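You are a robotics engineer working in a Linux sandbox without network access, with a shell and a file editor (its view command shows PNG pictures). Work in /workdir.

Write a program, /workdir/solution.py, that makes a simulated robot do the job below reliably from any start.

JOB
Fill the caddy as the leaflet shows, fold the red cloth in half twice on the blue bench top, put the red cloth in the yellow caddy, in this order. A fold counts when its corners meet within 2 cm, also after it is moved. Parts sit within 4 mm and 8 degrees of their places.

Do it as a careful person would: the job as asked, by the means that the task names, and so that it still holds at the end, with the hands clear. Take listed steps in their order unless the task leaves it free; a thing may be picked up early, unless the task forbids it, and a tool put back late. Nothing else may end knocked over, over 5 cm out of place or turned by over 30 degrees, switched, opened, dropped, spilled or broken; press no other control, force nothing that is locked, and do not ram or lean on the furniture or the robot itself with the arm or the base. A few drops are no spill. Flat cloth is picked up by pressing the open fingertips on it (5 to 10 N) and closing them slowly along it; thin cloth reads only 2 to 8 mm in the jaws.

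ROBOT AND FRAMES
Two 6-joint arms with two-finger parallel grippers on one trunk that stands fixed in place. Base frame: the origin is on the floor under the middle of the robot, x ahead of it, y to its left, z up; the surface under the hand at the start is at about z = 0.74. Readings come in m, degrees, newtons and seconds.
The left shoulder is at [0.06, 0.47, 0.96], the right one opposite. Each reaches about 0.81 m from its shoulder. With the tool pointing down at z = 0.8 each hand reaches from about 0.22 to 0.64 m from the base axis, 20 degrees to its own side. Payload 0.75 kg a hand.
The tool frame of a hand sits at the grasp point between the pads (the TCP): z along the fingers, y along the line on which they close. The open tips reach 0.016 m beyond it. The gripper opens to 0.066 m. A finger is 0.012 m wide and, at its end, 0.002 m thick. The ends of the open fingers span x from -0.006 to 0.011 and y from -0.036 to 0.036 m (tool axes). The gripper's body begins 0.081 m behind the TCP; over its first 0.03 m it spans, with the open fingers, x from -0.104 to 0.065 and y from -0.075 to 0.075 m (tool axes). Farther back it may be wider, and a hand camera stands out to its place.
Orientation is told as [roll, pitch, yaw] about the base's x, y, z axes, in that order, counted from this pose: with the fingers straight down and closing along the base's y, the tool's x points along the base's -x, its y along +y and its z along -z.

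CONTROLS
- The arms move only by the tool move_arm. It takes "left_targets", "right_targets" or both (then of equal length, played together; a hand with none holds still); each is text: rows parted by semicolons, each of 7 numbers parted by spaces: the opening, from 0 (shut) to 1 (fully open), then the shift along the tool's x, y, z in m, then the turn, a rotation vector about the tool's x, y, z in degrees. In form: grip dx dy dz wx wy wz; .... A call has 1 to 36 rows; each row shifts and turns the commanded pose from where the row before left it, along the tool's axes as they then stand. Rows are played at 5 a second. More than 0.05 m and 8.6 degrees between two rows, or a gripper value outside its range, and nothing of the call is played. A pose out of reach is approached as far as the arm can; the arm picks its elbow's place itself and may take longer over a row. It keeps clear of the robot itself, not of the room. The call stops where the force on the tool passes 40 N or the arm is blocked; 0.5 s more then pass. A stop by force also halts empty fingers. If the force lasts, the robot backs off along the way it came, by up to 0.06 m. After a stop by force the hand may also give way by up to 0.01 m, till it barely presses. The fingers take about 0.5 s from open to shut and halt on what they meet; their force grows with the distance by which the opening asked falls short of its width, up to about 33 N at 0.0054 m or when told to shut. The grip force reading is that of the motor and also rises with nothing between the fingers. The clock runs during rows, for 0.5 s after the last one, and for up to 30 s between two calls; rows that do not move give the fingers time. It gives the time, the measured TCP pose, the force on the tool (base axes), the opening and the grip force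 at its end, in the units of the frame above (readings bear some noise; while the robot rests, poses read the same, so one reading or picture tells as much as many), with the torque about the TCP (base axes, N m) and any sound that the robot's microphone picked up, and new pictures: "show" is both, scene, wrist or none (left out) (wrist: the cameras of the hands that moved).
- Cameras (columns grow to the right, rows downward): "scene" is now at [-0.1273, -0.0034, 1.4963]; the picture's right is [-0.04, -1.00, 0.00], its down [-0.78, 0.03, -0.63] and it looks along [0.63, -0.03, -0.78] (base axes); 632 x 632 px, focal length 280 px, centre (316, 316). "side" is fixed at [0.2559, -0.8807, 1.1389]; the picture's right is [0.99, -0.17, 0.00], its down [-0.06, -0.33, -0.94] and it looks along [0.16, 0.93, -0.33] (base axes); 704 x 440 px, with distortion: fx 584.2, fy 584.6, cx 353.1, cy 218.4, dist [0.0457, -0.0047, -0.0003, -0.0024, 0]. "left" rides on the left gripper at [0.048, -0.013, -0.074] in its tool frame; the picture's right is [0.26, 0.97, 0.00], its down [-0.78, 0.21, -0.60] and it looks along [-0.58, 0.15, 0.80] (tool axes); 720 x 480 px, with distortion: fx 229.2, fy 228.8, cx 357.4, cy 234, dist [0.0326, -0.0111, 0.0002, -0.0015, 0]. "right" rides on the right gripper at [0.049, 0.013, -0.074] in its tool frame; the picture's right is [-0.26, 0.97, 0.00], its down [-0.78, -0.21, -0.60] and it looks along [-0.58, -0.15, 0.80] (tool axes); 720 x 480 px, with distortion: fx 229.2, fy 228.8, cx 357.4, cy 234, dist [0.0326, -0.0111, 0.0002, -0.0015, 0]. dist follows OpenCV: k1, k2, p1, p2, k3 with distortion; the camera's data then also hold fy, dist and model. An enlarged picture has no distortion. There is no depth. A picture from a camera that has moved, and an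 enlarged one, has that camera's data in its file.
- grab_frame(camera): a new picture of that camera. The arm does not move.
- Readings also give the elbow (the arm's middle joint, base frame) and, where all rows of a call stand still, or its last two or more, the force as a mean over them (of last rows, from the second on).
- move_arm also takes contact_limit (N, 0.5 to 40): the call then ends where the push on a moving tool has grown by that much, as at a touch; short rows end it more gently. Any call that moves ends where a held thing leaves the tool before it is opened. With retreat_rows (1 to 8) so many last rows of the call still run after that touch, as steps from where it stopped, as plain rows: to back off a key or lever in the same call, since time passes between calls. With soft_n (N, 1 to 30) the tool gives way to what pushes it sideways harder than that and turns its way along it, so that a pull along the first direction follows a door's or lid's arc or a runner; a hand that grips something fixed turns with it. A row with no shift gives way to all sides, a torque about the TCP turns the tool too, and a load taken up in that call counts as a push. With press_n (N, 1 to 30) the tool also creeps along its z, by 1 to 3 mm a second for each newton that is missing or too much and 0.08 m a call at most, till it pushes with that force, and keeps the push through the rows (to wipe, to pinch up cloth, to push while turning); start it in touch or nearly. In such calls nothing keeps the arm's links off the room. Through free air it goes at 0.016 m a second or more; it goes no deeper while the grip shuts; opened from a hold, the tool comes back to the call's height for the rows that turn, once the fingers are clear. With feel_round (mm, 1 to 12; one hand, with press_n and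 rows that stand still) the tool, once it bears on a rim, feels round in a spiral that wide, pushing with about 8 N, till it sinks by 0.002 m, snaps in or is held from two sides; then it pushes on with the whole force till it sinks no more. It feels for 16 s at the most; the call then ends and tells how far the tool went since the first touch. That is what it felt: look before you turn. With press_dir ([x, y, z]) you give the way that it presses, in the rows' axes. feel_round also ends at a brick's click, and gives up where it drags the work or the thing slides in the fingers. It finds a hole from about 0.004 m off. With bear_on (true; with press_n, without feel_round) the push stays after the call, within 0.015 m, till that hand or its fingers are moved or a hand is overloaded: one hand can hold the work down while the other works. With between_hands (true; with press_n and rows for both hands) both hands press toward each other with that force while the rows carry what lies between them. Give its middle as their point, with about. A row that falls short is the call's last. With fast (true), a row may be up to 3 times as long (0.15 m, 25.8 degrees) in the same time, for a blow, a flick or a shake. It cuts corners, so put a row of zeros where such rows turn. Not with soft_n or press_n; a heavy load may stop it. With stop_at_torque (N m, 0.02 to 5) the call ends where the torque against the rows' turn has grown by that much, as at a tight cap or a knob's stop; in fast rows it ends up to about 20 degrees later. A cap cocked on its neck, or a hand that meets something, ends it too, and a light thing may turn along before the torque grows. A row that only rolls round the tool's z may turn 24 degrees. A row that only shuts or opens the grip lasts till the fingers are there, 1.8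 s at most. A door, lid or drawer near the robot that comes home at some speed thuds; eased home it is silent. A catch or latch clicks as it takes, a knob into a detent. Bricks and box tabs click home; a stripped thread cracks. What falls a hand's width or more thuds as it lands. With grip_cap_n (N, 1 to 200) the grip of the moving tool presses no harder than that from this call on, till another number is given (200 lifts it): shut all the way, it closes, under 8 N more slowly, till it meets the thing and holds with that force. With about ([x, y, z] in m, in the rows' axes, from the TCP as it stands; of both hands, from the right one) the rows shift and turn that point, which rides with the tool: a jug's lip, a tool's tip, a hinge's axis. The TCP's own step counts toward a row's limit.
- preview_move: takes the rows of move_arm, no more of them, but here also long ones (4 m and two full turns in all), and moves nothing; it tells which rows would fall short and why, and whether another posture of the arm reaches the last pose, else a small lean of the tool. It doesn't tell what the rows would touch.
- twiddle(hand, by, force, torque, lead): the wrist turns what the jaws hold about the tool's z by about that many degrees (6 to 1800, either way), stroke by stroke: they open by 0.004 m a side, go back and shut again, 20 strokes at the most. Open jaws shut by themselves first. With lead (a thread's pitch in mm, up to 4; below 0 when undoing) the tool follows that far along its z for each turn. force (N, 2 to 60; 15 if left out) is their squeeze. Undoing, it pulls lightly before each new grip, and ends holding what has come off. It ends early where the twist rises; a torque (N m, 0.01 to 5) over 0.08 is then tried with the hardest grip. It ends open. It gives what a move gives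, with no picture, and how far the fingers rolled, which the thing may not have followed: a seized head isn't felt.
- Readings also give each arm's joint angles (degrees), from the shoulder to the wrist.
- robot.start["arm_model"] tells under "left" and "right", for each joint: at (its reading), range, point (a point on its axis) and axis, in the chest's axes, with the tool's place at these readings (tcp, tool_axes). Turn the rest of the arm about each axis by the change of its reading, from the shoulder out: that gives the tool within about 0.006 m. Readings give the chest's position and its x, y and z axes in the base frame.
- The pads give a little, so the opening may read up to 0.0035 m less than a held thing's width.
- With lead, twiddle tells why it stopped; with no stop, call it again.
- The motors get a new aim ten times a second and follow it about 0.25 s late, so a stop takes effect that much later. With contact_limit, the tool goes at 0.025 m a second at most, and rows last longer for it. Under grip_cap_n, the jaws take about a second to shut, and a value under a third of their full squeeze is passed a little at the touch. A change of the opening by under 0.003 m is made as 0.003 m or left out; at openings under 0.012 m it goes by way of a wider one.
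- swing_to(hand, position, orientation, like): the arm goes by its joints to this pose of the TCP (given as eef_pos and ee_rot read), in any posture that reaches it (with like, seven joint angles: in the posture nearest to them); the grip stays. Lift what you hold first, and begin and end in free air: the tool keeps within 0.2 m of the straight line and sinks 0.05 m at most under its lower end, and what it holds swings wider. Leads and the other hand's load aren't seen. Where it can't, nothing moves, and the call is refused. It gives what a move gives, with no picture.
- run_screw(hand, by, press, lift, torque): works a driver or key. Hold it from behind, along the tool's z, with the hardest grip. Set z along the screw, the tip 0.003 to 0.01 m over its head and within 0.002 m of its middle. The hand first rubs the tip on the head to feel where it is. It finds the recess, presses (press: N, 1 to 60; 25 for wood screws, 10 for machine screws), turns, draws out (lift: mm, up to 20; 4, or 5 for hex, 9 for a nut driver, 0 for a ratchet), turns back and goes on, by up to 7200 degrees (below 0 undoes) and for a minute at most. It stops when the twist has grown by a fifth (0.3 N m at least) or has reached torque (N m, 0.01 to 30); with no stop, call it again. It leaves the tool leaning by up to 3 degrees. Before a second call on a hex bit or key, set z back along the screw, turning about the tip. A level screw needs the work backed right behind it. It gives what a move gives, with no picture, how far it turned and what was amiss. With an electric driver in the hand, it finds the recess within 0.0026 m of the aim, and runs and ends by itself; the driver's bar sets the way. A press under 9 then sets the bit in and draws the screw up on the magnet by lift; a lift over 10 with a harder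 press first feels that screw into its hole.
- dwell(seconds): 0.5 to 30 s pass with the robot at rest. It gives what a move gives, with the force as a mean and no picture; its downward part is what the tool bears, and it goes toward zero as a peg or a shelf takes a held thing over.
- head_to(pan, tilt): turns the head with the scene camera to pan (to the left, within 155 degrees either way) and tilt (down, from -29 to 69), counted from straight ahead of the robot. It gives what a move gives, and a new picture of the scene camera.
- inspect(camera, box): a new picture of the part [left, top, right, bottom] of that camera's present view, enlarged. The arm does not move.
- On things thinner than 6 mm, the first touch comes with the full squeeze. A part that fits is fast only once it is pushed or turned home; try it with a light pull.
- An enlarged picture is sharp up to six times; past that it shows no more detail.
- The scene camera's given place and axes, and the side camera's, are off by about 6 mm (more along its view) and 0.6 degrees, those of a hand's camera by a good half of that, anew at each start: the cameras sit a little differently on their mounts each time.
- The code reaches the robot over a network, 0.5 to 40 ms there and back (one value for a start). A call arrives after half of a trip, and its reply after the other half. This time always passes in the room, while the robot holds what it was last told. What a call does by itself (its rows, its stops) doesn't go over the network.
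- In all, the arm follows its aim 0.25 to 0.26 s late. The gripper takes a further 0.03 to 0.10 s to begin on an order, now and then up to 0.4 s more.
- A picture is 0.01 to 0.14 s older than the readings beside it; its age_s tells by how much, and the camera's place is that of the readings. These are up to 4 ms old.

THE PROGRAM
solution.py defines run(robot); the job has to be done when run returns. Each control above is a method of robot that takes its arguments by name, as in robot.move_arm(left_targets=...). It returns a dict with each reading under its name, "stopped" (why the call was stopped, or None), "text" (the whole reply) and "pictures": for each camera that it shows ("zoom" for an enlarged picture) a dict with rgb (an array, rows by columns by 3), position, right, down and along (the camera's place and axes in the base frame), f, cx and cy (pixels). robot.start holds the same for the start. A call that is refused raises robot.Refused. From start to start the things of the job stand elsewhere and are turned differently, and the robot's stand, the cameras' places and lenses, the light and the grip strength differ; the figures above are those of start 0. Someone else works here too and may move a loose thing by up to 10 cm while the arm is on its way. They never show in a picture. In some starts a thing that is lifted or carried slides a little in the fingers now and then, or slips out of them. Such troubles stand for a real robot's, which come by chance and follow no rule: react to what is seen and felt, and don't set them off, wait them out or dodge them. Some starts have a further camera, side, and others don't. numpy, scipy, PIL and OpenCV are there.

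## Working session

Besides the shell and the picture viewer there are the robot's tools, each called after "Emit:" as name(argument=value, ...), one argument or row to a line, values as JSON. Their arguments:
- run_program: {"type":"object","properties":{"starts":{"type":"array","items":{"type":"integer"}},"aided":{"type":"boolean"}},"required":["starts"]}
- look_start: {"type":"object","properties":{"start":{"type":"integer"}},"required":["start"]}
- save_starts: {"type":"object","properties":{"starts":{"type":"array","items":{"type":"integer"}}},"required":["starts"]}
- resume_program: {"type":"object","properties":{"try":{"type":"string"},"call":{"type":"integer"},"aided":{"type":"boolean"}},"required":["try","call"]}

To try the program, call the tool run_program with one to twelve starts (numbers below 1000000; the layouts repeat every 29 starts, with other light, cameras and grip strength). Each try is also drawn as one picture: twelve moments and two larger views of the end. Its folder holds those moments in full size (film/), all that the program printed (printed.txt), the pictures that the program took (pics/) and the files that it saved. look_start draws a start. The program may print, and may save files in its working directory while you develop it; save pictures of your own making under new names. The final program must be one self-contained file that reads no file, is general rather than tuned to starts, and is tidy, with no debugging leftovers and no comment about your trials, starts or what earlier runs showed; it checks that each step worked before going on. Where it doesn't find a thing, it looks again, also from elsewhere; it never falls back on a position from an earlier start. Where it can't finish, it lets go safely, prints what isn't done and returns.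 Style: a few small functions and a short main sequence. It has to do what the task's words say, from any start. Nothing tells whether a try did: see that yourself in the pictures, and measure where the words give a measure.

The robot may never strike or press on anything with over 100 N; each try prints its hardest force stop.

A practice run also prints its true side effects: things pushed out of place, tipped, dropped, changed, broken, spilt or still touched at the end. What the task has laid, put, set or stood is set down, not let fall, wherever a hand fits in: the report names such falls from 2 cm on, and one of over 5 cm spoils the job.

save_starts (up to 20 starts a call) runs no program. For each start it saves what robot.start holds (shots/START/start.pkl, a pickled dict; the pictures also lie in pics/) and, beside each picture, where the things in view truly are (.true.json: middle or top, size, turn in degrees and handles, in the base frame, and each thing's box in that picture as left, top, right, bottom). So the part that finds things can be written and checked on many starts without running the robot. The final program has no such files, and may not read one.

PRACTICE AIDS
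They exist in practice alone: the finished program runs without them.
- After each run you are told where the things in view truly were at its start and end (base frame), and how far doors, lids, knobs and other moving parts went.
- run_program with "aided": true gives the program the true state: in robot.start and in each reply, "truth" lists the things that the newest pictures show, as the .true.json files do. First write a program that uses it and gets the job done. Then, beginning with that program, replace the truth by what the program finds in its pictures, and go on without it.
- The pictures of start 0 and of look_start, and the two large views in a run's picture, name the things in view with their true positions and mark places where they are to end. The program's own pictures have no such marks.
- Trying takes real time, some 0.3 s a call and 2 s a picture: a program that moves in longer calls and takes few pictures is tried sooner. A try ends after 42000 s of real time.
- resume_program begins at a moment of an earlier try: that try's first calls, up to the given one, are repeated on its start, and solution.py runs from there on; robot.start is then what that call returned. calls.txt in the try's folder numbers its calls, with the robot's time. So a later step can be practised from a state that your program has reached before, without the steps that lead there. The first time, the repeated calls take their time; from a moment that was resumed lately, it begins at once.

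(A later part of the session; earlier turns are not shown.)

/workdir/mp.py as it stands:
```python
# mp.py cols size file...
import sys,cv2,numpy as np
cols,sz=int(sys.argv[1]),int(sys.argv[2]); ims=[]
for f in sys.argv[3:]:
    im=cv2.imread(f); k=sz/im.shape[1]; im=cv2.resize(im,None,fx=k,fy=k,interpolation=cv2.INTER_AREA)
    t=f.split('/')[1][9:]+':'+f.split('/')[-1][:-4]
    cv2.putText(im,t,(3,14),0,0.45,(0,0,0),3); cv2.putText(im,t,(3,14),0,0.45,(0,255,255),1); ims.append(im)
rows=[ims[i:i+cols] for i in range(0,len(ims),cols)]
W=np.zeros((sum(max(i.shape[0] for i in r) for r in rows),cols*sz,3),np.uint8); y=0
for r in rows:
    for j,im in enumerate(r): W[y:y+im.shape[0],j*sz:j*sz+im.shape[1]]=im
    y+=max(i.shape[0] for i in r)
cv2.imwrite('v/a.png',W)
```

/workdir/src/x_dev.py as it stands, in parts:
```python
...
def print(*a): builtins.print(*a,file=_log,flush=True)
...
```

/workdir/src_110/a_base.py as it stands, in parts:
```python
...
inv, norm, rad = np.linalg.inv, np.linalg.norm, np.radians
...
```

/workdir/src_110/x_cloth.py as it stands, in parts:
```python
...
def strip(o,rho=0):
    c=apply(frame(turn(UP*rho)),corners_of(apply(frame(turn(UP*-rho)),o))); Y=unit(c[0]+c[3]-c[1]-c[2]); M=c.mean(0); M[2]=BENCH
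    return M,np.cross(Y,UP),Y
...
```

Emit:
run_program(
  starts=[6,12,14,15,16,19,21,22,23,28,43,44],
  aided=true,
)

```text
start 6: the program ran to its end; ended at 463 s after 388 calls; force stops 0; side effects: none; picture: runs/112_start6/film.png
truly, at the start (base frame, m): red capped bottle middle [0.347, -0.332, 0.782], turned 48.0 degrees; green capped bottle middle [0.399, -0.254, 0.782], turned -22.0 degrees; blue capped bottle middle [0.354, -0.482, 0.782], turned -89.0 degrees; purple capped bottle middle [0.318, -0.593, 0.782], turned -29.0 degrees; small spirit bottle middle [0.311, -0.209, 0.785], turned -120.0 degrees; thermometer case middle [0.661, -0.174, 0.807], turned -106.0 degrees; black labelling marker middle [0.674, -0.128, 0.807], turned -106.0 degrees; red cloth middle [0.455, 0.02, 0.741], its own corners [[0.285, 0.205, 0.741], [0.318, -0.176, 0.742], [0.616, -0.159, 0.741], [0.583, 0.221, 0.741]], 100% lying open; blue bench top top [0.61, -0.095, 0.74], turned -90.0 degrees; yellow caddy top [0.574, -0.518, 0.745], turned 119.0 degrees; yellow caddy middle [0.56, -0.494, 0.757], turned 119.0 degrees; pen stand middle [0.667, -0.151, 0.755], turned -106.0 degrees
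truly, at the end (base frame, m): red capped bottle middle [0.347, -0.332, 0.782], turned 48.0 degrees; green capped bottle middle [0.399, -0.254, 0.782], turned -22.0 degrees; blue capped bottle middle [0.354, -0.482, 0.782], turned -89.0 degrees; purple capped bottle middle [0.318, -0.593, 0.782], turned -29.0 degrees; small spirit bottle middle [0.311, -0.209, 0.785], turned -120.0 degrees; thermometer case middle [0.661, -0.174, 0.807], turned -106.0 degrees; black labelling marker middle [0.674, -0.128, 0.807], turned -106.0 degrees; red cloth middle [0.414, 0.476, 0.744], its own corners [[0.342, 0.565, 0.735], [0.342, 0.55, 0.732], [0.347, 0.563, 0.728], [0.348, 0.556, 0.737]], 26% lying open; blue bench top top [0.61, -0.095, 0.74], turned -90.0 degrees; yellow caddy top [0.574, -0.518, 0.745], turned 119.0 degrees

start 12: the program ran to its end; ended at 483 s after 398 calls; force stops 0; side effects: none; picture: runs/112_start12/film.png
truly, at the start (base frame, m): red capped bottle middle [0.269, -0.446, 0.782], turned -63.0 degrees; green capped bottle middle [0.274, -0.356, 0.782], turned -107.0 degrees; blue capped bottle middle [0.263, -0.554, 0.782], turned -49.0 degrees; purple capped bottle middle [0.42, -0.227, 0.782], turned 9.0 degrees; small spirit bottle middle [0.35, -0.222, 0.785], turned 122.0 degrees; thermometer case middle [0.643, -0.229, 0.807], turned -94.0 degrees; black labelling marker middle [0.646, -0.181, 0.807], turned -94.0 degrees; red cloth middle [0.415, 0.072, 0.741], its own corners [[0.259, 0.269, 0.741], [0.263, -0.113, 0.742], [0.562, -0.119, 0.741], [0.558, 0.263, 0.741]], 100% lying open; blue bench top top [0.56, -0.095, 0.74], turned -90.0 degrees; yellow caddy top [0.467, -0.477, 0.745], turned 75.0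 degrees; yellow caddy middle [0.474, -0.45, 0.757], turned 75.0 degrees; leaflet middle [0.682, 0.089, 0.873], turned -89.0 degrees; pen stand middle [0.645, -0.205, 0.755], turned -94.0 degrees
truly, at the end (base frame, m): red capped bottle middle [0.269, -0.446, 0.782], turned -63.0 degrees; green capped bottle middle [0.274, -0.356, 0.782], turned -107.0 degrees; blue capped bottle middle [0.263, -0.554, 0.782], turned -49.0 degrees; purple capped bottle middle [0.42, -0.227, 0.782], turned 9.0 degrees; small spirit bottle middle [0.35, -0.222, 0.785], turned 122.0 degrees; thermometer case middle [0.643, -0.229, 0.807], turned -94.0 degrees; black labelling marker middle [0.646, -0.181, 0.807], turned -94.0 degrees; red cloth middle [0.402, 0.481, 0.744], its own corners [[0.331, 0.568, 0.727], [0.329, 0.549, 0.731], [0.332, 0.564, 0.722], [0.33, 0.558, 0.733]], 25% lying open; blue bench top top [0.56, -0.095, 0.74], turned -90.0 degrees; yellow caddy top [0.467, -0.477, 0.745], turned 75.0 degrees; yellow caddy middle [0.474, -0.45, 0.757], turned 75.0 degrees

start 14: the program ran to its end; ended at 466 s after 407 calls; force stops 0; side effects: none; picture: runs/112_start14/film.png
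truly, at the start (base frame, m): red capped bottle middle [0.285, -0.339, 0.782], turned -99.0 degrees; green capped bottle middle [0.22, -0.378, 0.782], turned 176.0 degrees; blue capped bottle middle [0.285, -0.238, 0.782], turned -159.0 degrees; purple capped bottle middle [0.408, -0.484, 0.782], turned 85.0 degrees; small spirit bottle middle [0.252, -0.16, 0.785], turned 67.0 degrees; thermometer case middle [0.606, -0.09, 0.807], turned -92.0 degrees; black labelling marker middle [0.608, -0.042, 0.807], turned -92.0 degrees; red cloth middle [0.387, 0.146, 0.741], its own corners [[0.242, 0.352, 0.741], [0.225, -0.031, 0.742], [0.523, -0.053, 0.741], [0.54, 0.328, 0.741]], 100% lying open; blue bench top top [0.56, 0.005, 0.74], turned -90.0 degrees; yellow caddy top [0.455, -0.272, 0.745], turned -90.0 degrees; yellow caddy middle [0.455, -0.3, 0.757], turned -90.0 degrees; pen stand middle [0.607, -0.066, 0.755], turned -92.0 degrees
truly, at the end (base frame, m): red capped bottle middle [0.285, -0.339, 0.782], turned -99.0 degrees; green capped bottle middle [0.22, -0.378, 0.782], turned 176.0 degrees; blue capped bottle middle [0.285, -0.238, 0.782], turned -159.0 degrees; purple capped bottle middle [0.408, -0.484, 0.782], turned 85.0 degrees; small spirit bottle middle [0.252, -0.16, 0.785], turned 67.0 degrees; thermometer case middle [0.606, -0.09, 0.807], turned -92.0 degrees; black labelling marker middle [0.608, -0.042, 0.807], turned -92.0 degrees; red cloth middle [0.399, 0.582, 0.742], its own corners [[0.326, 0.668, 0.723], [0.325, 0.649, 0.728], [0.332, 0.648, 0.71], [0.326, 0.656, 0.73]], 25% lying open; blue bench top top [0.56, 0.005, 0.74], turned -90.0 degrees; yellow caddy top [0.455, -0.272, 0.745], turned -90.0 degrees

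start 15: the program ran to its end; ended at 468 s after 395 calls; force stops 0; side effects: none; picture: runs/112_start15/film.png
truly, at the start (base frame, m): red capped bottle middle [0.269, -0.39, 0.782], turned 78.0 degrees; green capped bottle middle [0.504, -0.156, 0.782], turned 27.0 degrees; blue capped bottle middle [0.258, -0.124, 0.782], turned -127.0 degrees; purple capped bottle middle [0.266, -0.27, 0.782], turned -100.0 degrees; small spirit bottle middle [0.333, -0.142, 0.785], turned -177.0 degrees; thermometer case middle [0.601, -0.099, 0.807], turned -97.0 degrees; black labelling marker middle [0.606, -0.051, 0.807], turned -97.0 degrees; red cloth middle [0.405, 0.165, 0.741], its own corners [[0.226, 0.342, 0.741], [0.277, -0.037, 0.742], [0.574, -0.007, 0.741], [0.524, 0.372, 0.741]], 100% lying open; blue bench top top [0.56, 0.005, 0.74], turned -90.0 degrees; yellow caddy top [0.47, -0.416, 0.745], turned 52.0 degrees; pen stand middle [0.603, -0.075, 0.755], turned -97.0 degrees; yellow caddy middle [0.487, -0.394, 0.757], turned 52.0 degrees; leaflet middle [0.772, 0.074, 0.873], turned -85.0 degrees
truly, at the end (base frame, m): red capped bottle middle [0.269, -0.39, 0.782], turned 78.0 degrees; green capped bottle middle [0.504, -0.156, 0.782], turned 27.0 degrees; blue capped bottle middle [0.258, -0.124, 0.782], turned -127.0 degrees; purple capped bottle middle [0.266, -0.27, 0.782], turned -100.0 degrees; small spirit bottle middle [0.333, -0.142, 0.785], turned -177.0 degrees; thermometer case middle [0.601, -0.099, 0.807], turned -97.0 degrees; black labelling marker middle [0.606, -0.051, 0.807], turned -97.0 degrees; red cloth middle [0.408, 0.576, 0.743], its own corners [[0.329, 0.668, 0.734], [0.341, 0.646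, 0.732], [0.341, 0.651, 0.731], [0.339, 0.661, 0.734]], 26% lying open; blue bench top top [0.56, 0.005, 0.74], turned -90.0 degrees; yellow caddy top [0.47, -0.416, 0.745], turned 52.0 degrees

start 16: the program ran to its end; ended at 520 s after 408 calls; force stops 0; side effects: none; picture: runs/112_start16/film.png
truly, at the start (base frame, m): red capped bottle middle [0.245, -0.377, 0.782], turned -179.0 degrees; green capped bottle middle [0.29, -0.186, 0.782], turned -55.0 degrees; blue capped bottle middle [0.268, -0.467, 0.782], turned 67.0 degrees; purple capped bottle middle [0.285, -0.256, 0.782], turned -70.0 degrees; small spirit bottle middle [0.296, -0.33, 0.785], turned 51.0 degrees; thermometer case middle [0.594, -0.124, 0.807], turned -88.0 degrees; black labelling marker middle [0.593, -0.076, 0.807], turned -88.0 degrees; red cloth middle [0.383, 0.118, 0.741], its own corners [[0.239, 0.324, 0.741], [0.221, -0.058, 0.742], [0.518, -0.081, 0.741], [0.537, 0.3, 0.741]], 100% lying open; blue bench top top [0.56, 0.005, 0.74], turned -90.0 degrees; yellow caddy top [0.521, -0.32, 0.745], turned -121.0 degrees; yellow caddy middle [0.507, -0.344, 0.757], turned -121.0 degrees; pen stand middle [0.593, -0.1, 0.755], turned -88.0 degrees; leaflet middle [0.765, 0.106, 0.873], turned -94.0 degrees
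truly, at the end (base frame, m): red capped bottle middle [0.245, -0.377, 0.782], turned -179.0 degrees; green capped bottle middle [0.29, -0.186, 0.782], turned -55.0 degrees; blue capped bottle middle [0.268, -0.467, 0.782], turned 67.0 degrees; purple capped bottle middle [0.285, -0.256, 0.782], turned -70.0 degrees; small spirit bottle middle [0.296, -0.33, 0.785], turned 51.0 degrees; thermometer case middle [0.594, -0.124, 0.807], turned -88.0 degrees; black labelling marker middle [0.593, -0.076, 0.807], turned -88.0 degrees; red cloth middle [0.399, 0.582, 0.742], its own corners [[0.328, 0.668, 0.724], [0.326, 0.65, 0.729], [0.33, 0.649, 0.71], [0.329, 0.658, 0.729]], 25% lying open; blue bench top top [0.56, 0.005, 0.74], turned -90.0 degrees; yellow caddy top [0.521, -0.32, 0.745], turned -121.0 degrees

start 19: the program ran to its end; ended at 483 s after 400 calls; force stops 0; side effects: none; picture: runs/112_start19/film.png
truly, at the start (base frame, m): red capped bottle middle [0.289, -0.35, 0.782], turned 92.0 degrees; green capped bottle middle [0.371, -0.133, 0.782], turned 115.0 degrees; blue capped bottle middle [0.24, -0.276, 0.782], turned -91.0 degrees; purple capped bottle middle [0.265, -0.432, 0.782], turned -9.0 degrees; small spirit bottle middle [0.232, -0.227, 0.785], turned -100.0 degrees; thermometer case middle [0.604, -0.099, 0.807], turned -100.0 degrees; black labelling marker middle [0.612, -0.052, 0.807], turned -100.0 degrees; red cloth middle [0.418, 0.088, 0.741], its own corners [[0.254, 0.279, 0.741], [0.274, -0.103, 0.742], [0.573, -0.097, 0.741], [0.553, 0.285, 0.741]], 100% lying open; blue bench top top [0.56, 0.005, 0.74], turned -90.0 degrees; yellow caddy top [0.509, -0.32, 0.745], turned -172.0 degrees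; yellow caddy middle [0.481, -0.324, 0.757], turned -172.0 degrees; pen stand middle [0.608, -0.076, 0.755], turned -100.0 degrees; leaflet middle [0.769, 0.062, 0.873], turned -94.0 degrees
truly, at the end (base frame, m): red capped bottle middle [0.289, -0.35, 0.782], turned 92.0 degrees; green capped bottle middle [0.369, -0.15, 0.782], turned 113.0 degrees; blue capped bottle middle [0.24, -0.276, 0.782], turned -91.0 degrees; purple capped bottle middle [0.265, -0.432, 0.782], turned -9.0 degrees; small spirit bottle middle [0.232, -0.227, 0.785], turned -100.0 degrees; thermometer case middle [0.604, -0.099, 0.807], turned -100.0 degrees; black labelling marker middle [0.612, -0.052, 0.807], turned -100.0 degrees; red cloth middle [0.405, 0.583, 0.742], its own corners [[0.328, 0.661, 0.734], [0.332, 0.653, 0.729], [0.33, 0.666, 0.728], [0.33, 0.658, 0.733]], 26% lying open; blue bench top top [0.56, 0.005, 0.74], turned -90.0 degrees; yellow caddy top [0.509, -0.32, 0.745], turned -172.0 degrees

start 21: the program ran to its end; ended at 486 s after 418 calls; force stops 0; side effects: none; picture: runs/112_start21/film.png
truly, at the start (base frame, m): red capped bottle middle [0.276, -0.443, 0.782], turned 178.0 degrees; green capped bottle middle [0.284, -0.244, 0.782], turned 101.0 degrees; blue capped bottle middle [0.326, -0.587, 0.782], turned 141.0 degrees; purple capped bottle middle [0.334, -0.172, 0.782], turned 89.0 degrees; small spirit bottle middle [0.439, -0.173, 0.785], turned -179.0 degrees; thermometer case middle [0.614, -0.236, 0.807], turned -87.0 degrees; black labelling marker middle [0.612, -0.188, 0.807], turned -87.0 degrees; red cloth middle [0.377, 0.079, 0.741], its own corners [[0.209, 0.266, 0.741], [0.237, -0.115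, 0.742], [0.536, -0.102, 0.741], [0.508, 0.278, 0.741]], 100% lying open; blue bench top top [0.56, -0.045, 0.74], turned -90.0 degrees; yellow caddy top [0.447, -0.434, 0.745], turned 91.0 degrees; yellow caddy middle [0.447, -0.406, 0.757], turned 91.0 degrees; pen stand middle [0.613, -0.212, 0.755], turned -87.0 degrees
truly, at the end (base frame, m): red capped bottle middle [0.276, -0.443, 0.782], turned 178.0 degrees; green capped bottle middle [0.284, -0.244, 0.782], turned 101.0 degrees; blue capped bottle middle [0.326, -0.587, 0.782], turned 141.0 degrees; purple capped bottle middle [0.334, -0.172, 0.782], turned 89.0 degrees; small spirit bottle middle [0.439, -0.173, 0.785], turned -179.0 degrees; thermometer case middle [0.614, -0.236, 0.807], turned -87.0 degrees; black labelling marker middle [0.612, -0.188, 0.807], turned -87.0 degrees; red cloth middle [0.397, 0.534, 0.742], its own corners [[0.321, 0.614, 0.729], [0.325, 0.604, 0.718], [0.328, 0.608, 0.714], [0.328, 0.607, 0.732]], 24% lying open; blue bench top top [0.56, -0.045, 0.74], turned -90.0 degrees; yellow caddy top [0.447, -0.434, 0.745], turned 91.0 degrees

start 22: the program ran to its end; ended at 482 s after 411 calls; force stops 0; side effects: none; picture: runs/112_start22/film.png
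truly, at the start (base frame, m): red capped bottle middle [0.297, -0.306, 0.782], turned -107.0 degrees; green capped bottle middle [0.274, -0.135, 0.782], turned -90.0 degrees; blue capped bottle middle [0.319, -0.209, 0.782], turned -173.0 degrees; purple capped bottle middle [0.34, -0.522, 0.782], turned 178.0 degrees; small spirit bottle middle [0.29, -0.4, 0.785], turned 161.0 degrees; thermometer case middle [0.663, -0.127, 0.807], turned -81.0 degrees; black labelling marker middle [0.655, -0.08, 0.807], turned -81.0 degrees; red cloth middle [0.388, 0.114, 0.741], its own corners [[0.209, 0.29, 0.741], [0.261, -0.089, 0.742], [0.558, -0.057, 0.741], [0.506, 0.321, 0.741]], 100% lying open; blue bench top top [0.56, 0.005, 0.74], turned -90.0 degrees; yellow caddy top [0.554, -0.321, 0.745], turned 172.0 degrees; yellow caddy middle [0.526, -0.317, 0.757], turned 172.0 degrees; pen stand middle [0.659, -0.104, 0.755], turned -81.0 degrees; leaflet middle [0.727, 0.201, 0.873], turned -99.0 degrees
truly, at the end (base frame, m): red capped bottle middle [0.297, -0.306, 0.782], turned -107.0 degrees; green capped bottle middle [0.274, -0.135, 0.782], turned -90.0 degrees; blue capped bottle middle [0.319, -0.209, 0.782], turned -173.0 degrees; purple capped bottle middle [0.34, -0.522, 0.782], turned 178.0 degrees; small spirit bottle middle [0.29, -0.4, 0.785], turned 161.0 degrees; thermometer case middle [0.663, -0.127, 0.807], turned -81.0 degrees; black labelling marker middle [0.655, -0.08, 0.807], turned -81.0 degrees; red cloth middle [0.391, 0.585, 0.743], its own corners [[0.312, 0.662, 0.734], [0.318, 0.654, 0.728], [0.318, 0.664, 0.724], [0.317, 0.658, 0.733]], 25% lying open; blue bench top top [0.56, 0.005, 0.74], turned -90.0 degrees; yellow caddy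 top [0.554, -0.321, 0.745], turned 172.0 degrees

start 23: the program ran to its end; ended at 474 s after 395 calls; force stops 0; side effects: none; picture: runs/112_start23/film.png
truly, at the start (base frame, m): red capped bottle middle [0.268, -0.536, 0.782], turned 158.0 degrees; green capped bottle middle [0.476, -0.12, 0.782], turned 154.0 degrees; blue capped bottle middle [0.276, -0.342, 0.782], turned -62.0 degrees; purple capped bottle middle [0.237, -0.421, 0.782], turned -87.0 degrees; small spirit bottle middle [0.385, -0.136, 0.785], turned 146.0 degrees; thermometer case middle [0.615, -0.082, 0.807], turned -71.0 degrees; black labelling marker middle [0.599, -0.037, 0.807], turned -71.0 degrees; red cloth middle [0.385, 0.134, 0.741], its own corners [[0.227, 0.329, 0.741], [0.236, -0.053, 0.742], [0.534, -0.055, 0.741], [0.526, 0.327, 0.741]], 100% lying open; blue bench top top [0.56, 0.005, 0.74], turned -90.0 degrees; yellow caddy top [0.453, -0.36, 0.745], turned 12.0 degrees; pen stand middle [0.607, -0.06, 0.755], turned -71.0 degrees; yellow caddy middle [0.48, -0.354, 0.757], turned 12.0 degrees; leaflet middle [0.773, 0.085, 0.873], turned -90.0 degrees
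truly, at the end (base frame, m): red capped bottle middle [0.268, -0.536, 0.782], turned 158.0 degrees; green capped bottle middle [0.476, -0.12, 0.782], turned 154.0 degrees; blue capped bottle middle [0.276, -0.342, 0.782], turned -62.0 degrees; purple capped bottle middle [0.237, -0.421, 0.782], turned -87.0 degrees; small spirit bottle middle [0.385, -0.136, 0.785], turned 146.0 degrees; thermometer case middle [0.615, -0.082, 0.807], turned -71.0 degrees; black labelling marker middle [0.599, -0.037, 0.807], turned -71.0 degrees; red cloth middle [0.382, 0.588, 0.741], its own corners [[0.295, 0.662, 0.734], [0.308, 0.651, 0.727], [0.305, 0.662, 0.724], [0.304, 0.658, 0.733]], 25% lying open; blue bench top top [0.56, 0.005, 0.74], turned -90.0 degrees; yellow caddy top [0.453, -0.36, 0.745], turned 12.0 degrees

start 28: the program ran to its end; ended at 478 s after 404 calls; force stops 0; side effects: none; picture: runs/112_start28/film.png
truly, at the start (base frame, m): red capped bottle middle [0.336, -0.406, 0.782], turned -97.0 degrees; green capped bottle middle [0.446, -0.541, 0.782], turned -136.0 degrees; blue capped bottle middle [0.352, -0.308, 0.782], turned -153.0 degrees; purple capped bottle middle [0.453, -0.121, 0.782], turned -34.0 degrees; small spirit bottle middle [0.337, -0.247, 0.785], turned 89.0 degrees; thermometer case middle [0.589, -0.17, 0.807], turned -99.0 degrees; black labelling marker middle [0.596, -0.122, 0.807], turned -99.0 degrees; red cloth middle [0.419, 0.154, 0.741], its own corners [[0.247, 0.337, 0.741], [0.284, -0.044, 0.742], [0.582, -0.024, 0.741], [0.545, 0.356, 0.741]], 100% lying open; blue bench top top [0.56, 0.005, 0.74], turned -90.0 degrees; yellow caddy top [0.593, -0.339, 0.745], turned -178.0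 degrees; pen stand middle [0.593, -0.146, 0.755], turned -99.0 degrees; yellow caddy middle [0.565, -0.34, 0.757], turned -178.0 degrees; leaflet middle [0.758, 0.078, 0.873], turned -88.0 degrees
truly, at the end (base frame, m): red capped bottle middle [0.336, -0.406, 0.782], turned -97.0 degrees; green capped bottle middle [0.446, -0.541, 0.782], turned -136.0 degrees; blue capped bottle middle [0.352, -0.308, 0.782], turned -153.0 degrees; purple capped bottle middle [0.453, -0.121, 0.782], turned -34.0 degrees; small spirit bottle middle [0.337, -0.247, 0.785], turned 89.0 degrees; thermometer case middle [0.589, -0.17, 0.807], turned -99.0 degrees; black labelling marker middle [0.596, -0.122, 0.807], turned -99.0 degrees; red cloth middle [0.407, 0.58, 0.743], its own corners [[0.331, 0.663, 0.738], [0.334, 0.65, 0.731], [0.333, 0.665, 0.731], [0.335, 0.659, 0.737]], 25% lying open; blue bench top top [0.56, 0.005, 0.74], turned -90.0 degrees; yellow caddy top [0.593, -0.339, 0.745], turned -178.0 degrees

start 43: the program ran to its end; ended at 135 s after 125 calls; force stops 5, the hardest at 56 N; side effects: none; picture: runs/112_start43/film.png
truly, at the start (base frame, m): red capped bottle middle [0.285, -0.339, 0.782], turned -99.0 degrees; green capped bottle middle [0.22, -0.378, 0.782], turned 176.0 degrees; blue capped bottle middle [0.285, -0.238, 0.782], turned -159.0 degrees; purple capped bottle middle [0.408, -0.484, 0.782], turned 85.0 degrees; small spirit bottle middle [0.252, -0.16, 0.785], turned 67.0 degrees; thermometer case middle [0.606, -0.09, 0.807], turned -92.0 degrees; black labelling marker middle [0.608, -0.042, 0.807], turned -92.0 degrees; red cloth middle [0.387, 0.146, 0.741], its own corners [[0.242, 0.352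, 0.741], [0.225, -0.031, 0.742], [0.523, -0.053, 0.741], [0.54, 0.328, 0.741]], 100% lying open; blue bench top top [0.56, 0.005, 0.74], turned -90.0 degrees; yellow caddy top [0.455, -0.272, 0.745], turned -90.0 degrees; yellow caddy middle [0.455, -0.3, 0.757], turned -90.0 degrees; pen stand middle [0.607, -0.066, 0.755], turned -92.0 degrees
truly, at the end (base frame, m): red capped bottle middle [0.285, -0.339, 0.782], turned -99.0 degrees; green capped bottle middle [0.22, -0.378, 0.782], turned 176.0 degrees; blue capped bottle middle [0.285, -0.238, 0.782], turned -159.0 degrees; purple capped bottle middle [0.408, -0.484, 0.782], turned 85.0 degrees; small spirit bottle middle [0.252, -0.16, 0.785], turned 67.0 degrees; thermometer case middle [0.606, -0.09, 0.807], turned -92.0 degrees; black labelling marker middle [0.608, -0.042, 0.807], turned -92.0 degrees; red cloth middle [0.395, 0.199, 0.742], its own corners [[0.458, 0.4, 0.741], [0.466, 0.018, 0.741], [0.466, 0.008, 0.742], [0.457, 0.388, 0.743]], 53% lying open; blue bench top top [0.56, 0.005, 0.74], turned -90.0 degrees; yellow caddy top [0.455, -0.272, 0.745], turned -90.0 degrees

start 44: the program ran to its end; ended at 509 s after 417 calls; force stops 0; side effects: none; picture: runs/112_start44/film.png
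truly, at the start (base frame, m): red capped bottle middle [0.269, -0.39, 0.782], turned 78.0 degrees; green capped bottle middle [0.504, -0.156, 0.782], turned 27.0 degrees; blue capped bottle middle [0.258, -0.124, 0.782], turned -127.0 degrees; purple capped bottle middle [0.266, -0.27, 0.782], turned -100.0 degrees; small spirit bottle middle [0.333, -0.142, 0.785], turned -177.0 degrees; thermometer case middle [0.601, -0.099, 0.807], turned -97.0 degrees; black labelling marker middle [0.606, -0.051, 0.807], turned -97.0 degrees; red cloth middle [0.405, 0.165, 0.741], its own corners [[0.226, 0.342, 0.741], [0.277, -0.037, 0.742], [0.574, -0.007, 0.741], [0.524, 0.372, 0.741]], 100% lying open; blue bench top top [0.56, 0.005, 0.74], turned -90.0 degrees; yellow caddy top [0.47, -0.416, 0.745], turned 52.0 degrees; yellow caddy middle [0.487, -0.394, 0.757], turned 52.0 degrees; pen stand middle [0.603, -0.075, 0.755], turned -97.0 degrees
truly, at the end (base frame, m): red capped bottle middle [0.269, -0.39, 0.782], turned 78.0 degrees; green capped bottle middle [0.504, -0.156, 0.782], turned 27.0 degrees; blue capped bottle middle [0.258, -0.124, 0.782], turned -127.0 degrees; purple capped bottle middle [0.266, -0.27, 0.782], turned -100.0 degrees; small spirit bottle middle [0.333, -0.142, 0.785], turned -177.0 degrees; thermometer case middle [0.601, -0.099, 0.807], turned -97.0 degrees; black labelling marker middle [0.606, -0.051, 0.807], turned -97.0 degrees; red cloth middle [0.41, 0.578, 0.743], its own corners [[0.346, 0.67, 0.726], [0.339, 0.651, 0.732], [0.351, 0.646, 0.715], [0.341, 0.656, 0.732]], 25% lying open; blue bench top top [0.56, 0.005, 0.74], turned -90.0 degrees; yellow caddy top [0.47, -0.416, 0.745], turned 52.0 degrees
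```

```bash
cd /workdir && cat > gg.py <<'E'
import glob,re,sys,numpy as np
rows=[]
for d in sorted(glob.glob(f'runs/{sys.argv[1]}_*')):
    o=[]
    for l in open(d+'/log.txt'):
        if l.startswith('G '):
            if 'caught' in l: o.append(l.strip()); continue
            p=eval('['+re.sub(r'([\]\d]) ([\[\d])',r'\1,\2',l[4:])+']'); (ov,ins,ty),tip,c0,c,S,g,by=p; c0=np.array(c0); c=np.array(c)
            bad=c[0,2]<15 or S[1]>S[0]+4 or c[1,2]<20
            rows.append((l[2],ov,ins,ty,c0[0,1],c0[1,2],bad,S[0]))
            o.append(f"{'*' if bad else ''}{l[2]}{ov},{ins},{ty}:{c0[0,1]}/{c0[1,2]}>{c[0,2]}/{c[1,2]},{S[1]},g{g}" if bad else f"{l[2]}{ov},{ins},{ty}:{c0[0,1]},{S[1]},g{g}")
    print(d.split('start')[1],*o)
E
python3 gg.py 112; python3 st.py 112; grep -A12 "SAVE fold1" runs/112_start43/log.txt | cut -c1-250; grep -E "^calib|^fingers|^sight" runs/112_start43/log.txt | cut -c1-100
```

```text
12 A41,25,12:17,19,g48 *B33,23,18:9/-5>13/19,20,g48 A40,25,14:13,21,g44 *B37,35,17:10/-8>11/24,23,g41 A40,35,12:13,20,g44 B43,26,14:15,21,g44 *A44,29,13:16/-16>21/30,23,g52 B43,23,17:15,22,g48 A41,36,9:13,24,g41 B43,34,17:15,25,g44
14 *A32,39,14:10/-3>9/27,27,g43 B35,27,14:11,18,g43 A38,27,13:13,21,g43 B40,21,10:14,20,g43 A37,29,17:11,21,g43 B40,25,15:13,20,g46 A45,23,9:17,22,g46 B40,21,14:12,23,g46 *A43,28,18:15/-16>18/16,29,g46 *B41,37,14:12/-26>26/10,40,g112
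15 *B38,22,11:16/0>14/19,25,g42 *A33,40,12:9/2>10/19,28,g42 B36,26,12:12,29,g45 *A36,27,13:12/2>13/16,28,g38 *B38,27,12:13/1>14/18,29,g43 A41,24,9:16,27,g42 B44,38,12:19,27,g38 A47,38,15:21,27,g42 B43,35,12:20,26,g38 *A42,21,17:19/-3>15/18,26,g43
16 A38,28,14:16,17,g46 *B35,40,18:13/-3>6/25,27,g42 A40,25,14:16,19,g46 B35,26,14:12,19,g42 *A40,40,19:15/-9>16/25,22,g46 B42,34,12:17,20,g42 *A46,38,18:20/-14>19/21,27,g56 *B45,28,10:16/-27>25/19,29,g46 *A41,26,13:15/-25>23/10,38,g77 *B44,21,13:17/-27>22/15,31,g59
19 B37,23,18:23,11,g42 A40,28,14:22,11,g44 B36,35,13:18,12,g42 A39,22,13:20,11,g39 B41,39,13:23,12,g44 A44,25,12:25,12,g44 B42,22,12:23,12,g44 A45,24,10:25,13,g42 B44,29,15:25,13,g44 A43,32,15:24,15,g44
21 A40,34,8:23,11,g42 B34,30,16:16,12,g38 A36,21,15:18,11,g38 B33,37,9:16,12,g38 *A36,21,13:17/-4>15/19,10,g38 B39,30,10:21,10,g42 A43,21,16:24,11,g42 B45,21,13:24,11,g42 A43,27,10:23,13,g38 B46,29,11:26,12,g38
22 A41,39,12:19,15,g39 B34,39,15:12,11,g42 A38,40,17:14,14,g39 B40,23,17:15,14,g42 A35,23,14:12,13,g42 B41,28,16:16,15,g43 *A39,25,14:15/-6>20/30,21,g44 B41,32,8:16,17,g39 A39,37,17:15,18,g43 B44,35,8:18,15,g36
23 B37,21,17:10,11,g44 A41,37,10:12,15,g46 B39,23,14:10,13,g44 A34,31,10:6,14,g44 B37,38,17:8,16,g44 A41,28,17:11,16,g43 B44,24,11:13,16,g43 *A47,37,18:15/-14>23/31,19,g43 B42,33,11:10,17,g39 *A46,38,16:14/-12>25/33,20,g46
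28 A36,39,19:21,15,g43 B38,21,10:20,12,g44 A40,35,14:22,16,g46 B33,27,19:15,15,g44 A39,22,8:19,13,g46 B43,31,8:22,19,g43 A41,39,15:21,18,g41 B40,29,10:21,16,g43 A45,22,11:24,16,g44 B40,38,11:20,16,g43
43
44 A38,38,18:21,20,g41 B36,28,10:18,20,g41 *A41,40,14:22/-12>24/28,23,g44 B36,33,14:18,20,g41 A41,40,10:22,23,g41 B44,32,13:24,21,g41 A42,23,16:22,21,g44 *B42,24,8:20/-26>24/19,28,g44 *A43,21,13:21/-27>22/13,33,g51 *B40,33,9:20/-21>28/20,30,g44
6 A40,24,10:20,16,g45 B37,20,11:14,16,g42 A40,37,14:15,20,g43 B41,38,11:16,19,g43 A33,33,12:9,18,g42 B42,32,11:18,18,g43 A44,33,13:20,18,g41 B40,29,11:16,17,g41 A43,26,10:18,17,g42 B41,26,11:16,16,g42
112:6 f15:-13,-1 0,-4 -9,-3 | t15:-12,1 0,-5 -8,-4
112:12 f18:-14,0 -2,-6 -9,-2 | t18:-15,2 -1,-7 -9,-2
112:14 f17:-15,3 -1,-3 -12,0 | t17:-14,4 -0,-4 -12,1
112:15 f23:-7,-5 14,4 10,3 | t22:-6,-4 13,4 9,3
112:16 f16:-15,4 -3,-1 -15,2 | t16:-16,5 -2,-4 -15,2
112:19 f12:-11,-5 -6,-4 -9,2 | t13:-11,-6 -7,-5 -9,0
112:21 f12:-10,-4 -5,-0 -11,2 | t11:-8,-3 -5,-0 -11,2
112:22 f12:-9,-7 -7,-3 -12,-0 | t12:-10,-6 -7,-3 -11,-1
112:23 f11:-10,-4 -2,-2 -9,-2 | t10:-9,-3 -2,-2 -8,-1
112:28 f13:-11,-5 -3,-6 -8,-2 | t13:-12,-5 -5,-6 -9,-2
112:43
112:44 f19:-16,10 -2,2 -14,12 | t20:-17,10 -2,0 -14,9
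SAVE fold1 78.5
C see 79.5 [463, 394, 1] rel [[9, -382, 0], [9, -392, 1], [-1, -12, 2]] S 392 pairs 12 10 0.759 0.53 
  seen [[4, 6], [9, 3], [2, 5], [0, 2]] box-own [-142, -11] [-141, -10] size [141, 381] 2
brink 0.6259
felt [-0. -1.] [-1, 1, -5] [-3.2, -3.8, 8.4]
felt [-0. -1.] [1, 3, 0] [-1.8, -3.6, 10.0]
STOP 94.2 stopped in row 1 (left hand): the force on the tool passed its limit at 52 N (the readings [([0.3904, 0.6307, 0.7541], [-6.0, -4.5, 0.9])]
stopped in row 1 (left hand): the force on the tool passed its limit at 52 N (the readings are from after the stop); the commanded pose is now the measured one; trying again
C see 105.3 [463, 394, 1] rel [[9, -382, 0], [9, -392, 1], [-1, -12, 2]] S 392 pairs 12 10 0.759 0.53 
  seen [[4, 6], [9, 3], [2, 5], [0, 2]] box-own [-142, -11] [-141, -10] size [141, 381] 2
brink 0.6259
felt [-0. -1.] [0, 0, 0] [-6.1, -8.2, 16.5]
STOP 115.2 stopped in row 1 (left hand): the force on the tool passed its limit at 49 N (the readings [([0.39, 0.6311, 0.7536], [-1.5, 0.0, 5.6])]
fingers left 1.0 [-3.8 -1.  -2.8  0.2 -0.1  0. ]
calib left 185 [ 7.6 21.9 -7.6 -1.7 -0.4 -1.5]
calib left 116 [ 1.3 -1.2 -5.2 -0.4  0.6 -0.2]
calib left 153 [-9.6 -5.6 14.4  0.9 -0.1  1.2]
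calib left 250 [  4.7 -21.9  -3.9   1.3  -0.3  -0.1]
fingers right 0.97 [-0.2  1.3  1.1  0.1  0.1 -0.1]
calib right 278 [ 8.9 -4.9  0.3  1.2  1.2 -0.3]
calib right 271 [ 0.  -2.1  1.7 -0.   0.1 -0.4]
calib right 289 [ 0.3  2.3 -0.9  0.2 -0.1  0.6]
calib right 309 [ 1.1 -1.5 -0.3  0.2 -0.  -0.2]
sight left 79 153 [-11.1  -2.8  -2.9  -0.2   0.3   0.1] True
sight right 108 153 [ 0.2  4.6 -1.8 -0.1  0.2 -0.1] True
```

```bash
cd /workdir && sed -n 1,150p src/b_view.py; ls runs/112_start43/pics | grep png | head -9 | tr '\n' ' '; python3 - <<'E'
import glob,re,numpy as np
# size of the later calibration steps
big=[]
for f in sorted(glob.glob('/workdir/runs/1[01][0-9]_*/log.txt')):
    L=[l for l in open(f) if l.startswith('calib')][:8]
    v=[norm for l in L for norm in [np.linalg.norm(np.array(re.search(r'\[(.*)\]',l)[1].split(),float)[:3])]]
    if len(v)==8: big.append((round(max(v[1:4])),round(max(v[5:8])),f.split('/')[3]))
print(sorted(big)[::-1][:14]); print(sorted(big,key=lambda b:-b[1])[:8]); print(len(big),np.median([b[:2] for b in big],0))
E
```

```text
# ---------------------------------------------------------------- pictures

MOUNT_SPREAD = np.array([0.0025, 0.0025, 0.0035, 0.004, 0.004, 0.004])   # how far a hand's camera may sit off its place


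class View:
    """A picture with its camera's pose and lens."""

    def __init__(self, picture):
        axes = np.c_[picture["right"], picture["down"], picture["along"]]
        self.rgb = cv2.GaussianBlur(picture["rgb"].astype(np.float32), (0, 0), 0.8)
        self.told = frame(Rotation.from_matrix(axes).as_matrix(), picture["position"])
        self.pose = self.told
        self.focal = np.array([picture["f"], picture.get("fy", picture["f"])])
        self.centre = np.array([picture["cx"], picture["cy"]]) - 0.5
        self.dist = np.array(picture.get("dist", np.zeros(5)), float)

    def pixel(self, points, pose=None):
        """Where points of the base frame show; those behind the camera fall outside."""
        local = apply(inv(self.pose if pose is None else pose), points)
        x, y = (np.clip(local[..., i] / np.maximum(local[..., 2], 1e-4), -2.2, 2.2) for i in (0, 1))
        k1, k2, p1, p2, k3 = self.dist
        r = np.minimum(x * x + y * y, 4)
        return self.centre + self.focal * np.stack(
            [x * k + 2 * p1 * x * y + p2 * (r + 2 * x * x), y * k + p1 * (r + 2 * y * y) + 2 * p2 * x * y], -1)

    def on_plane(self, pixels, height):
        """The points at a given height that show at pixels of an undistorted picture."""
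        flat = (pixels - self.centre) / self.focal
        rays = np.insert(flat, 2, 1, axis=-1) @ self.pose[:3, :3].T
        return self.pose[:3, 3] + rays * (height - self.pose[2, 3]) / rays[..., 2:]

    def outline(self, mask, height):
        """The outline of the mask's largest patch, taken to lie at a given height."""
        mask = cv2.morphologyEx(mask.astype(np.uint8), cv2.MORPH_CLOSE, np.ones((3, 3)))
        patches = cv2.findContours(mask, cv2.RETR_EXTERNAL, cv2.CHAIN_APPROX_NONE)[0]
        if not patches:
            raise Trouble("nothing of that colour is in view")
        return self.on_plane(max(patches, key=cv2.contourArea)[:, 0], height)

    def box(self, points):
        """The part of the picture that holds the points."""
        pixels, size = self.pixel(points), np.array(self.rgb.shape[1::-1])
        low, high = np.clip(pixels.min(0), 0, size), np.clip(pixels.max(0), 0, size)
        half = size / 2 * np.clip(((high - low) / size).max(), 1 / 6, 1)
        middle = np.clip((low + high) / 2, half, size - half)
        return [int(round(v)) for v in np.r_[middle - half, middle + half]]


def sample(image, pixels):
    pixels = pixels.astype(np.float32)
    return cv2.remap(image, pixels[..., 0], pixels[..., 1], cv2.INTER_LINEAR, borderValue=(np.nan,) * 4)


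def yellowness(rgb):
    """From 0.2 to 0.6 on the caddy, about 0 on wood and white, below 0 on the bench."""
    red, green, blue = np.moveaxis(rgb, -1, 0)
    return (green - blue - np.abs(red - green)) / (rgb.max(-1) + 10)


def middles(ends):
    """Middle and outward normal of short edges given by the pixels of their two ends."""
    return ends.mean(0), unit((ends[1] - ends[0])[..., ::-1] * [-1, 1])


def fit_edges(project, strength, spread, reaches):
    """Fit a model's edges to a picture.

    project(x) gives the edges' ends in pixels, strength(pixels) the step across them along
    rows of pixels; spread is the prior's deviation of x. Gives x, its information matrix and
    which edges were met.
    """
    x, prior = np.zeros(len(spread)), np.diag(1 / np.square(spread))
    for reach in reaches:
        middle, normal = middles(project(x))
        steps = np.arange(-reach - 2, reach + 2.1, 0.5)
        step = np.nan_to_num(strength(middle[:, None] + steps[:, None] * normal[:, None]))
        peaks = (step[:, 1:-1] > 1) & (step[:, 1:-1] >= np.maximum(step[:, :-2], step[:, 2:]))
        steps, seen = steps[2:-2], peaks.any(1)
        best = np.argmax(peaks * (step * np.exp(-0.5 * (steps / reach) ** 2))[:, 1:-1], 1) + 1
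        before, peak, after = (step[np.arange(len(step)), best + i] for i in (-1, 0, 1))
        fine = 0.25 * np.clip((before - after) / np.minimum(before - 2 * peak + after, -1e-6), -2, 2)
        found = middle + (steps[best] + fine)[:, None] * normal
        for scale in reach / np.array([3, 3, 5, 5]):
            miss, slope = slopes(lambda y: ((project(y).mean(0) - found) * normal).sum(1), x)
            weight = seen / (2 * scale * (1 + (miss / scale) ** 2)) ** 2
            information = slope.T @ (slope * weight[:, None])
            x = x - np.linalg.solve(information + prior, slope.T @ (weight * miss) + prior @ x)
    return x, information, seen & (np.abs(miss) < reaches[-1] / 3)


def fit_fingers(view, mount):
    """The error of a hand camera's mount, from the dark ends of the open fingers; its information; the edges met."""
    outline = np.array([(0.0167, 0.0509, -0.024), (0.0082, 0.0346, 0.016), (0.0082, 0.033, 0.016),
                        (-0.0017, 0.033, 0.016), (-0.0043, 0.033, 0.002)])
    lines = [np.linspace(a, b, int(norm(b - a) / 0.0015) + 1)[1:-1] for a, b in itertools.pairwise(outline)]
    edges = np.concatenate([[line[:-1], line[1:]] for line in lines], 1)
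    edges, bright = np.concatenate([edges, edges[::-1] * [1, -1, 1]], 1), view.rgb.max(2)

    def strength(pixels):
        rows = sample(bright, pixels)
        return (rows[:, 4:] - rows[:, :-4]) / 8

    def fit(start):
        x, information, met = fit_edges(lambda x: view.pixel(edges, mount @ nudge(start + x)), strength,
                                        2 * MOUNT_SPREAD, (12, 8, 5, 3, 3))
        return start + x, information, met

    return max((fit(np.r_[shift, np.zeros(4)]) for shift in itertools.product((-0.005, 0, 0.005), repeat=2)),
               key=lambda fit: fit[2].sum())


# ---------------------------------------------------------------- the caddy

def caddy_edges(eye):
    """Short edges on the caddy's outline and round its holes, seen from a point; all in the caddy's frame.

    The yellow lies to their left. Also tells which of them are rims of plain holes.
    """
    corners = [(-0.13, -0.124), (0.07, -0.124), (0.13, -0.124), (0.13, 0.124), (0.07, 0.124), (-0.13, 0.124)]
    edges = []
    for a, b in itertools.pairwise(np.insert(corners + corners[:1], 2, 0, axis=1)):
        height = 0 if np.cross(eye - a, b - a)[2] > 0 else RIM if min(a[0], b[0]) > 0 else WALL
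        shares = np.arange(0.0035, norm(b - a), 0.007)
        edges += [(a + unit(b - a) * share + UP * height, unit(b - a), False) for share in shares]
    for (x, y, radius), angle in itertools.product(HOLES.values(), rad(np.arange(0, 360, 12))):
        plain = radius < 0.015
        edges.append(([x, y, RIM] + along(angle) * (radius if plain else 0.0227), along(angle - np.pi / 2), plain))
    points, ways, plain = map(np.array, zip(*edges))
    return points + 0.0005 * np.array([-1, 1])[:, None, None] * ways, plain


def best_overlap(view, poses, blur=2):
    """Of many similar poses of the caddy, the one whose edges lie best on the picture's."""
    edges, plain = caddy_edges(apply(inv(poses[len(poses) // 2]), view.pose[:3, 3]))
    score = cv2.GaussianBlur(np.clip(yellowness(view.rgb), 0, 0.2), (0, 0), blur)
    middle, normal = middles(view.pixel(apply_each(poses, edges[:, ~plain])))
    inner, outer = (sample(score, middle + side * blur * normal) for side in (-1.5, 1.5))
    return poses[np.argmax(np.nansum(inner - outer, 1))]


def fit_caddy(view, caddy, spread=(0.01, 0.04), reaches=(24, 14, 8, 5, 3, 3)):
    """The camera pose from which the caddy looks as it does, its information, and the edges met."""
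    edges, plain = caddy_edges(apply(inv(caddy), view.pose[:3, 3]))
    edges = apply(caddy, edges)

    def strength(pixels):
        rows = sample(view.rgb, pixels)
        wide = np.pad(rows, ((0, 0), (8, 3), (0, 0)), "edge")
000_left.png 000_right.png 000_scene.png 000_side.png 003_scene.png 004_zoom.png 008_left.png 009_left.png 011_zoom.png [(23, 3, '112_start43'), (23, 3, '111_start43'), (23, 3, '101_start43'), (16, 3, '103_start23'), (16, 2, '106_start7'), (15, 3, '111_start23'), (15, 3, '104_start23'), (14, 3, '101_start23'), (14, 2, '110_start10'), (13, 3, '104_start14'), (13, 3, '102_start23'), (13, 3, '100_start14'), (12, 3, '112_start23'), (12, 3, '111_start14')]
[(8, 11, '103_start24'), (7, 11, '110_start11'), (7, 10, '110_start3'), (4, 8, '100_start44'), (5, 8, '101_start44'), (4, 8, '102_start44'), (7, 8, '105_start6'), (7, 8, '106_start6')]
106 [7. 3.]
```

```bash
cd /workdir && sed -n 150,190p src/b_view.py; python3 mp.py 4 480 $(ls runs/112_start43/pics/0*png | sed -n 8,11p)
```

```text
        wide = np.pad(rows, ((0, 0), (8, 3), (0, 0)), "edge")
        yellow, red = yellowness(wide), wide[..., 0] + 1
        inner = np.minimum(yellow[:, :-15], yellow[:, 5:-10])
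        fall = np.where(plain[:, None], 1 - red[:, 15:] / red[:, 5:-10], inner - yellow[:, 15:])
        return norm(rows[:, :-4] - rows[:, 4:], axis=2) / 12 * np.clip(fall / 0.08 - 1, 0, 1) * (inner > 0.06)

    x, information, met = max((fit_edges(lambda x: view.pixel(edges, view.pose @ nudge(x)), strength, np.repeat(spread, 3),
                                         reaches[first:]) for first in range(len(reaches) - 2)), key=lambda fit: fit[2].sum())
    return view.pose @ nudge(x), information, met


def spot_caddy(view):
    """The square of the caddy's size that best covers a scene picture's largest yellow patch."""
    outline, squares = view.outline(yellowness(view.rgb) > 0.17, BENCH + 0.015), []
    for yaw in rad(np.arange(0, 90, 1.5)):
        plan = on_bench(outline.mean(0), yaw) @ frame(origin=(-0.32, -0.32, 0))
        top = cv2.fillPoly(np.zeros((160, 160), np.float32), [np.int32(apply(inv(plan), outline)[:, :2] / 0.004 + 0.5)], 1)
        _, score, _, place = cv2.minMaxLoc(cv2.blur(top, (57, 57)) + cv2.blur(top, (65, 65)) - cv2.blur(top, (75, 75)))
        squares.append((score, yaw, *apply(plan, np.r_[place, 0] * 0.004)))
    _, yaw, *point = max(squares)
    return on_bench(point, yaw)


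def find_caddy(view):
    """Search an enlarged scene picture for the caddy's pose."""
    square, fits = spot_caddy(view), []
    for quarter in (0, 90, 180, 270):
        caddy = square @ frame(turn(UP * rad(quarter)))
        for shifts, spins, blur in ((np.arange(-10, 11) * 0.006, np.arange(-9, 10, 3), 5), (np.arange(-4, 5) * 0.003, range(-3, 4), 2)):
            poses = [caddy @ frame(turn(UP * rad(spin))) for spin in spins]
            caddy = best_overlap(view, np.array([shifted(pose, (x, y, 0)) for pose in poses for x in shifts for y in shifts]), blur)
        eye, _, met = fit_caddy(view, caddy, (0.02, 0.03), (8, 5, 3, 3))
        fits.append((view.pose @ inv(eye) @ caddy, met.sum()))
    pose, met = max(fits, key=lambda fit: fit[1])
    if met < 120:
        raise Trouble("the caddy isn't in this picture")
    return pose


# ---------------------------------------------------------------- the cloth and the bench
```

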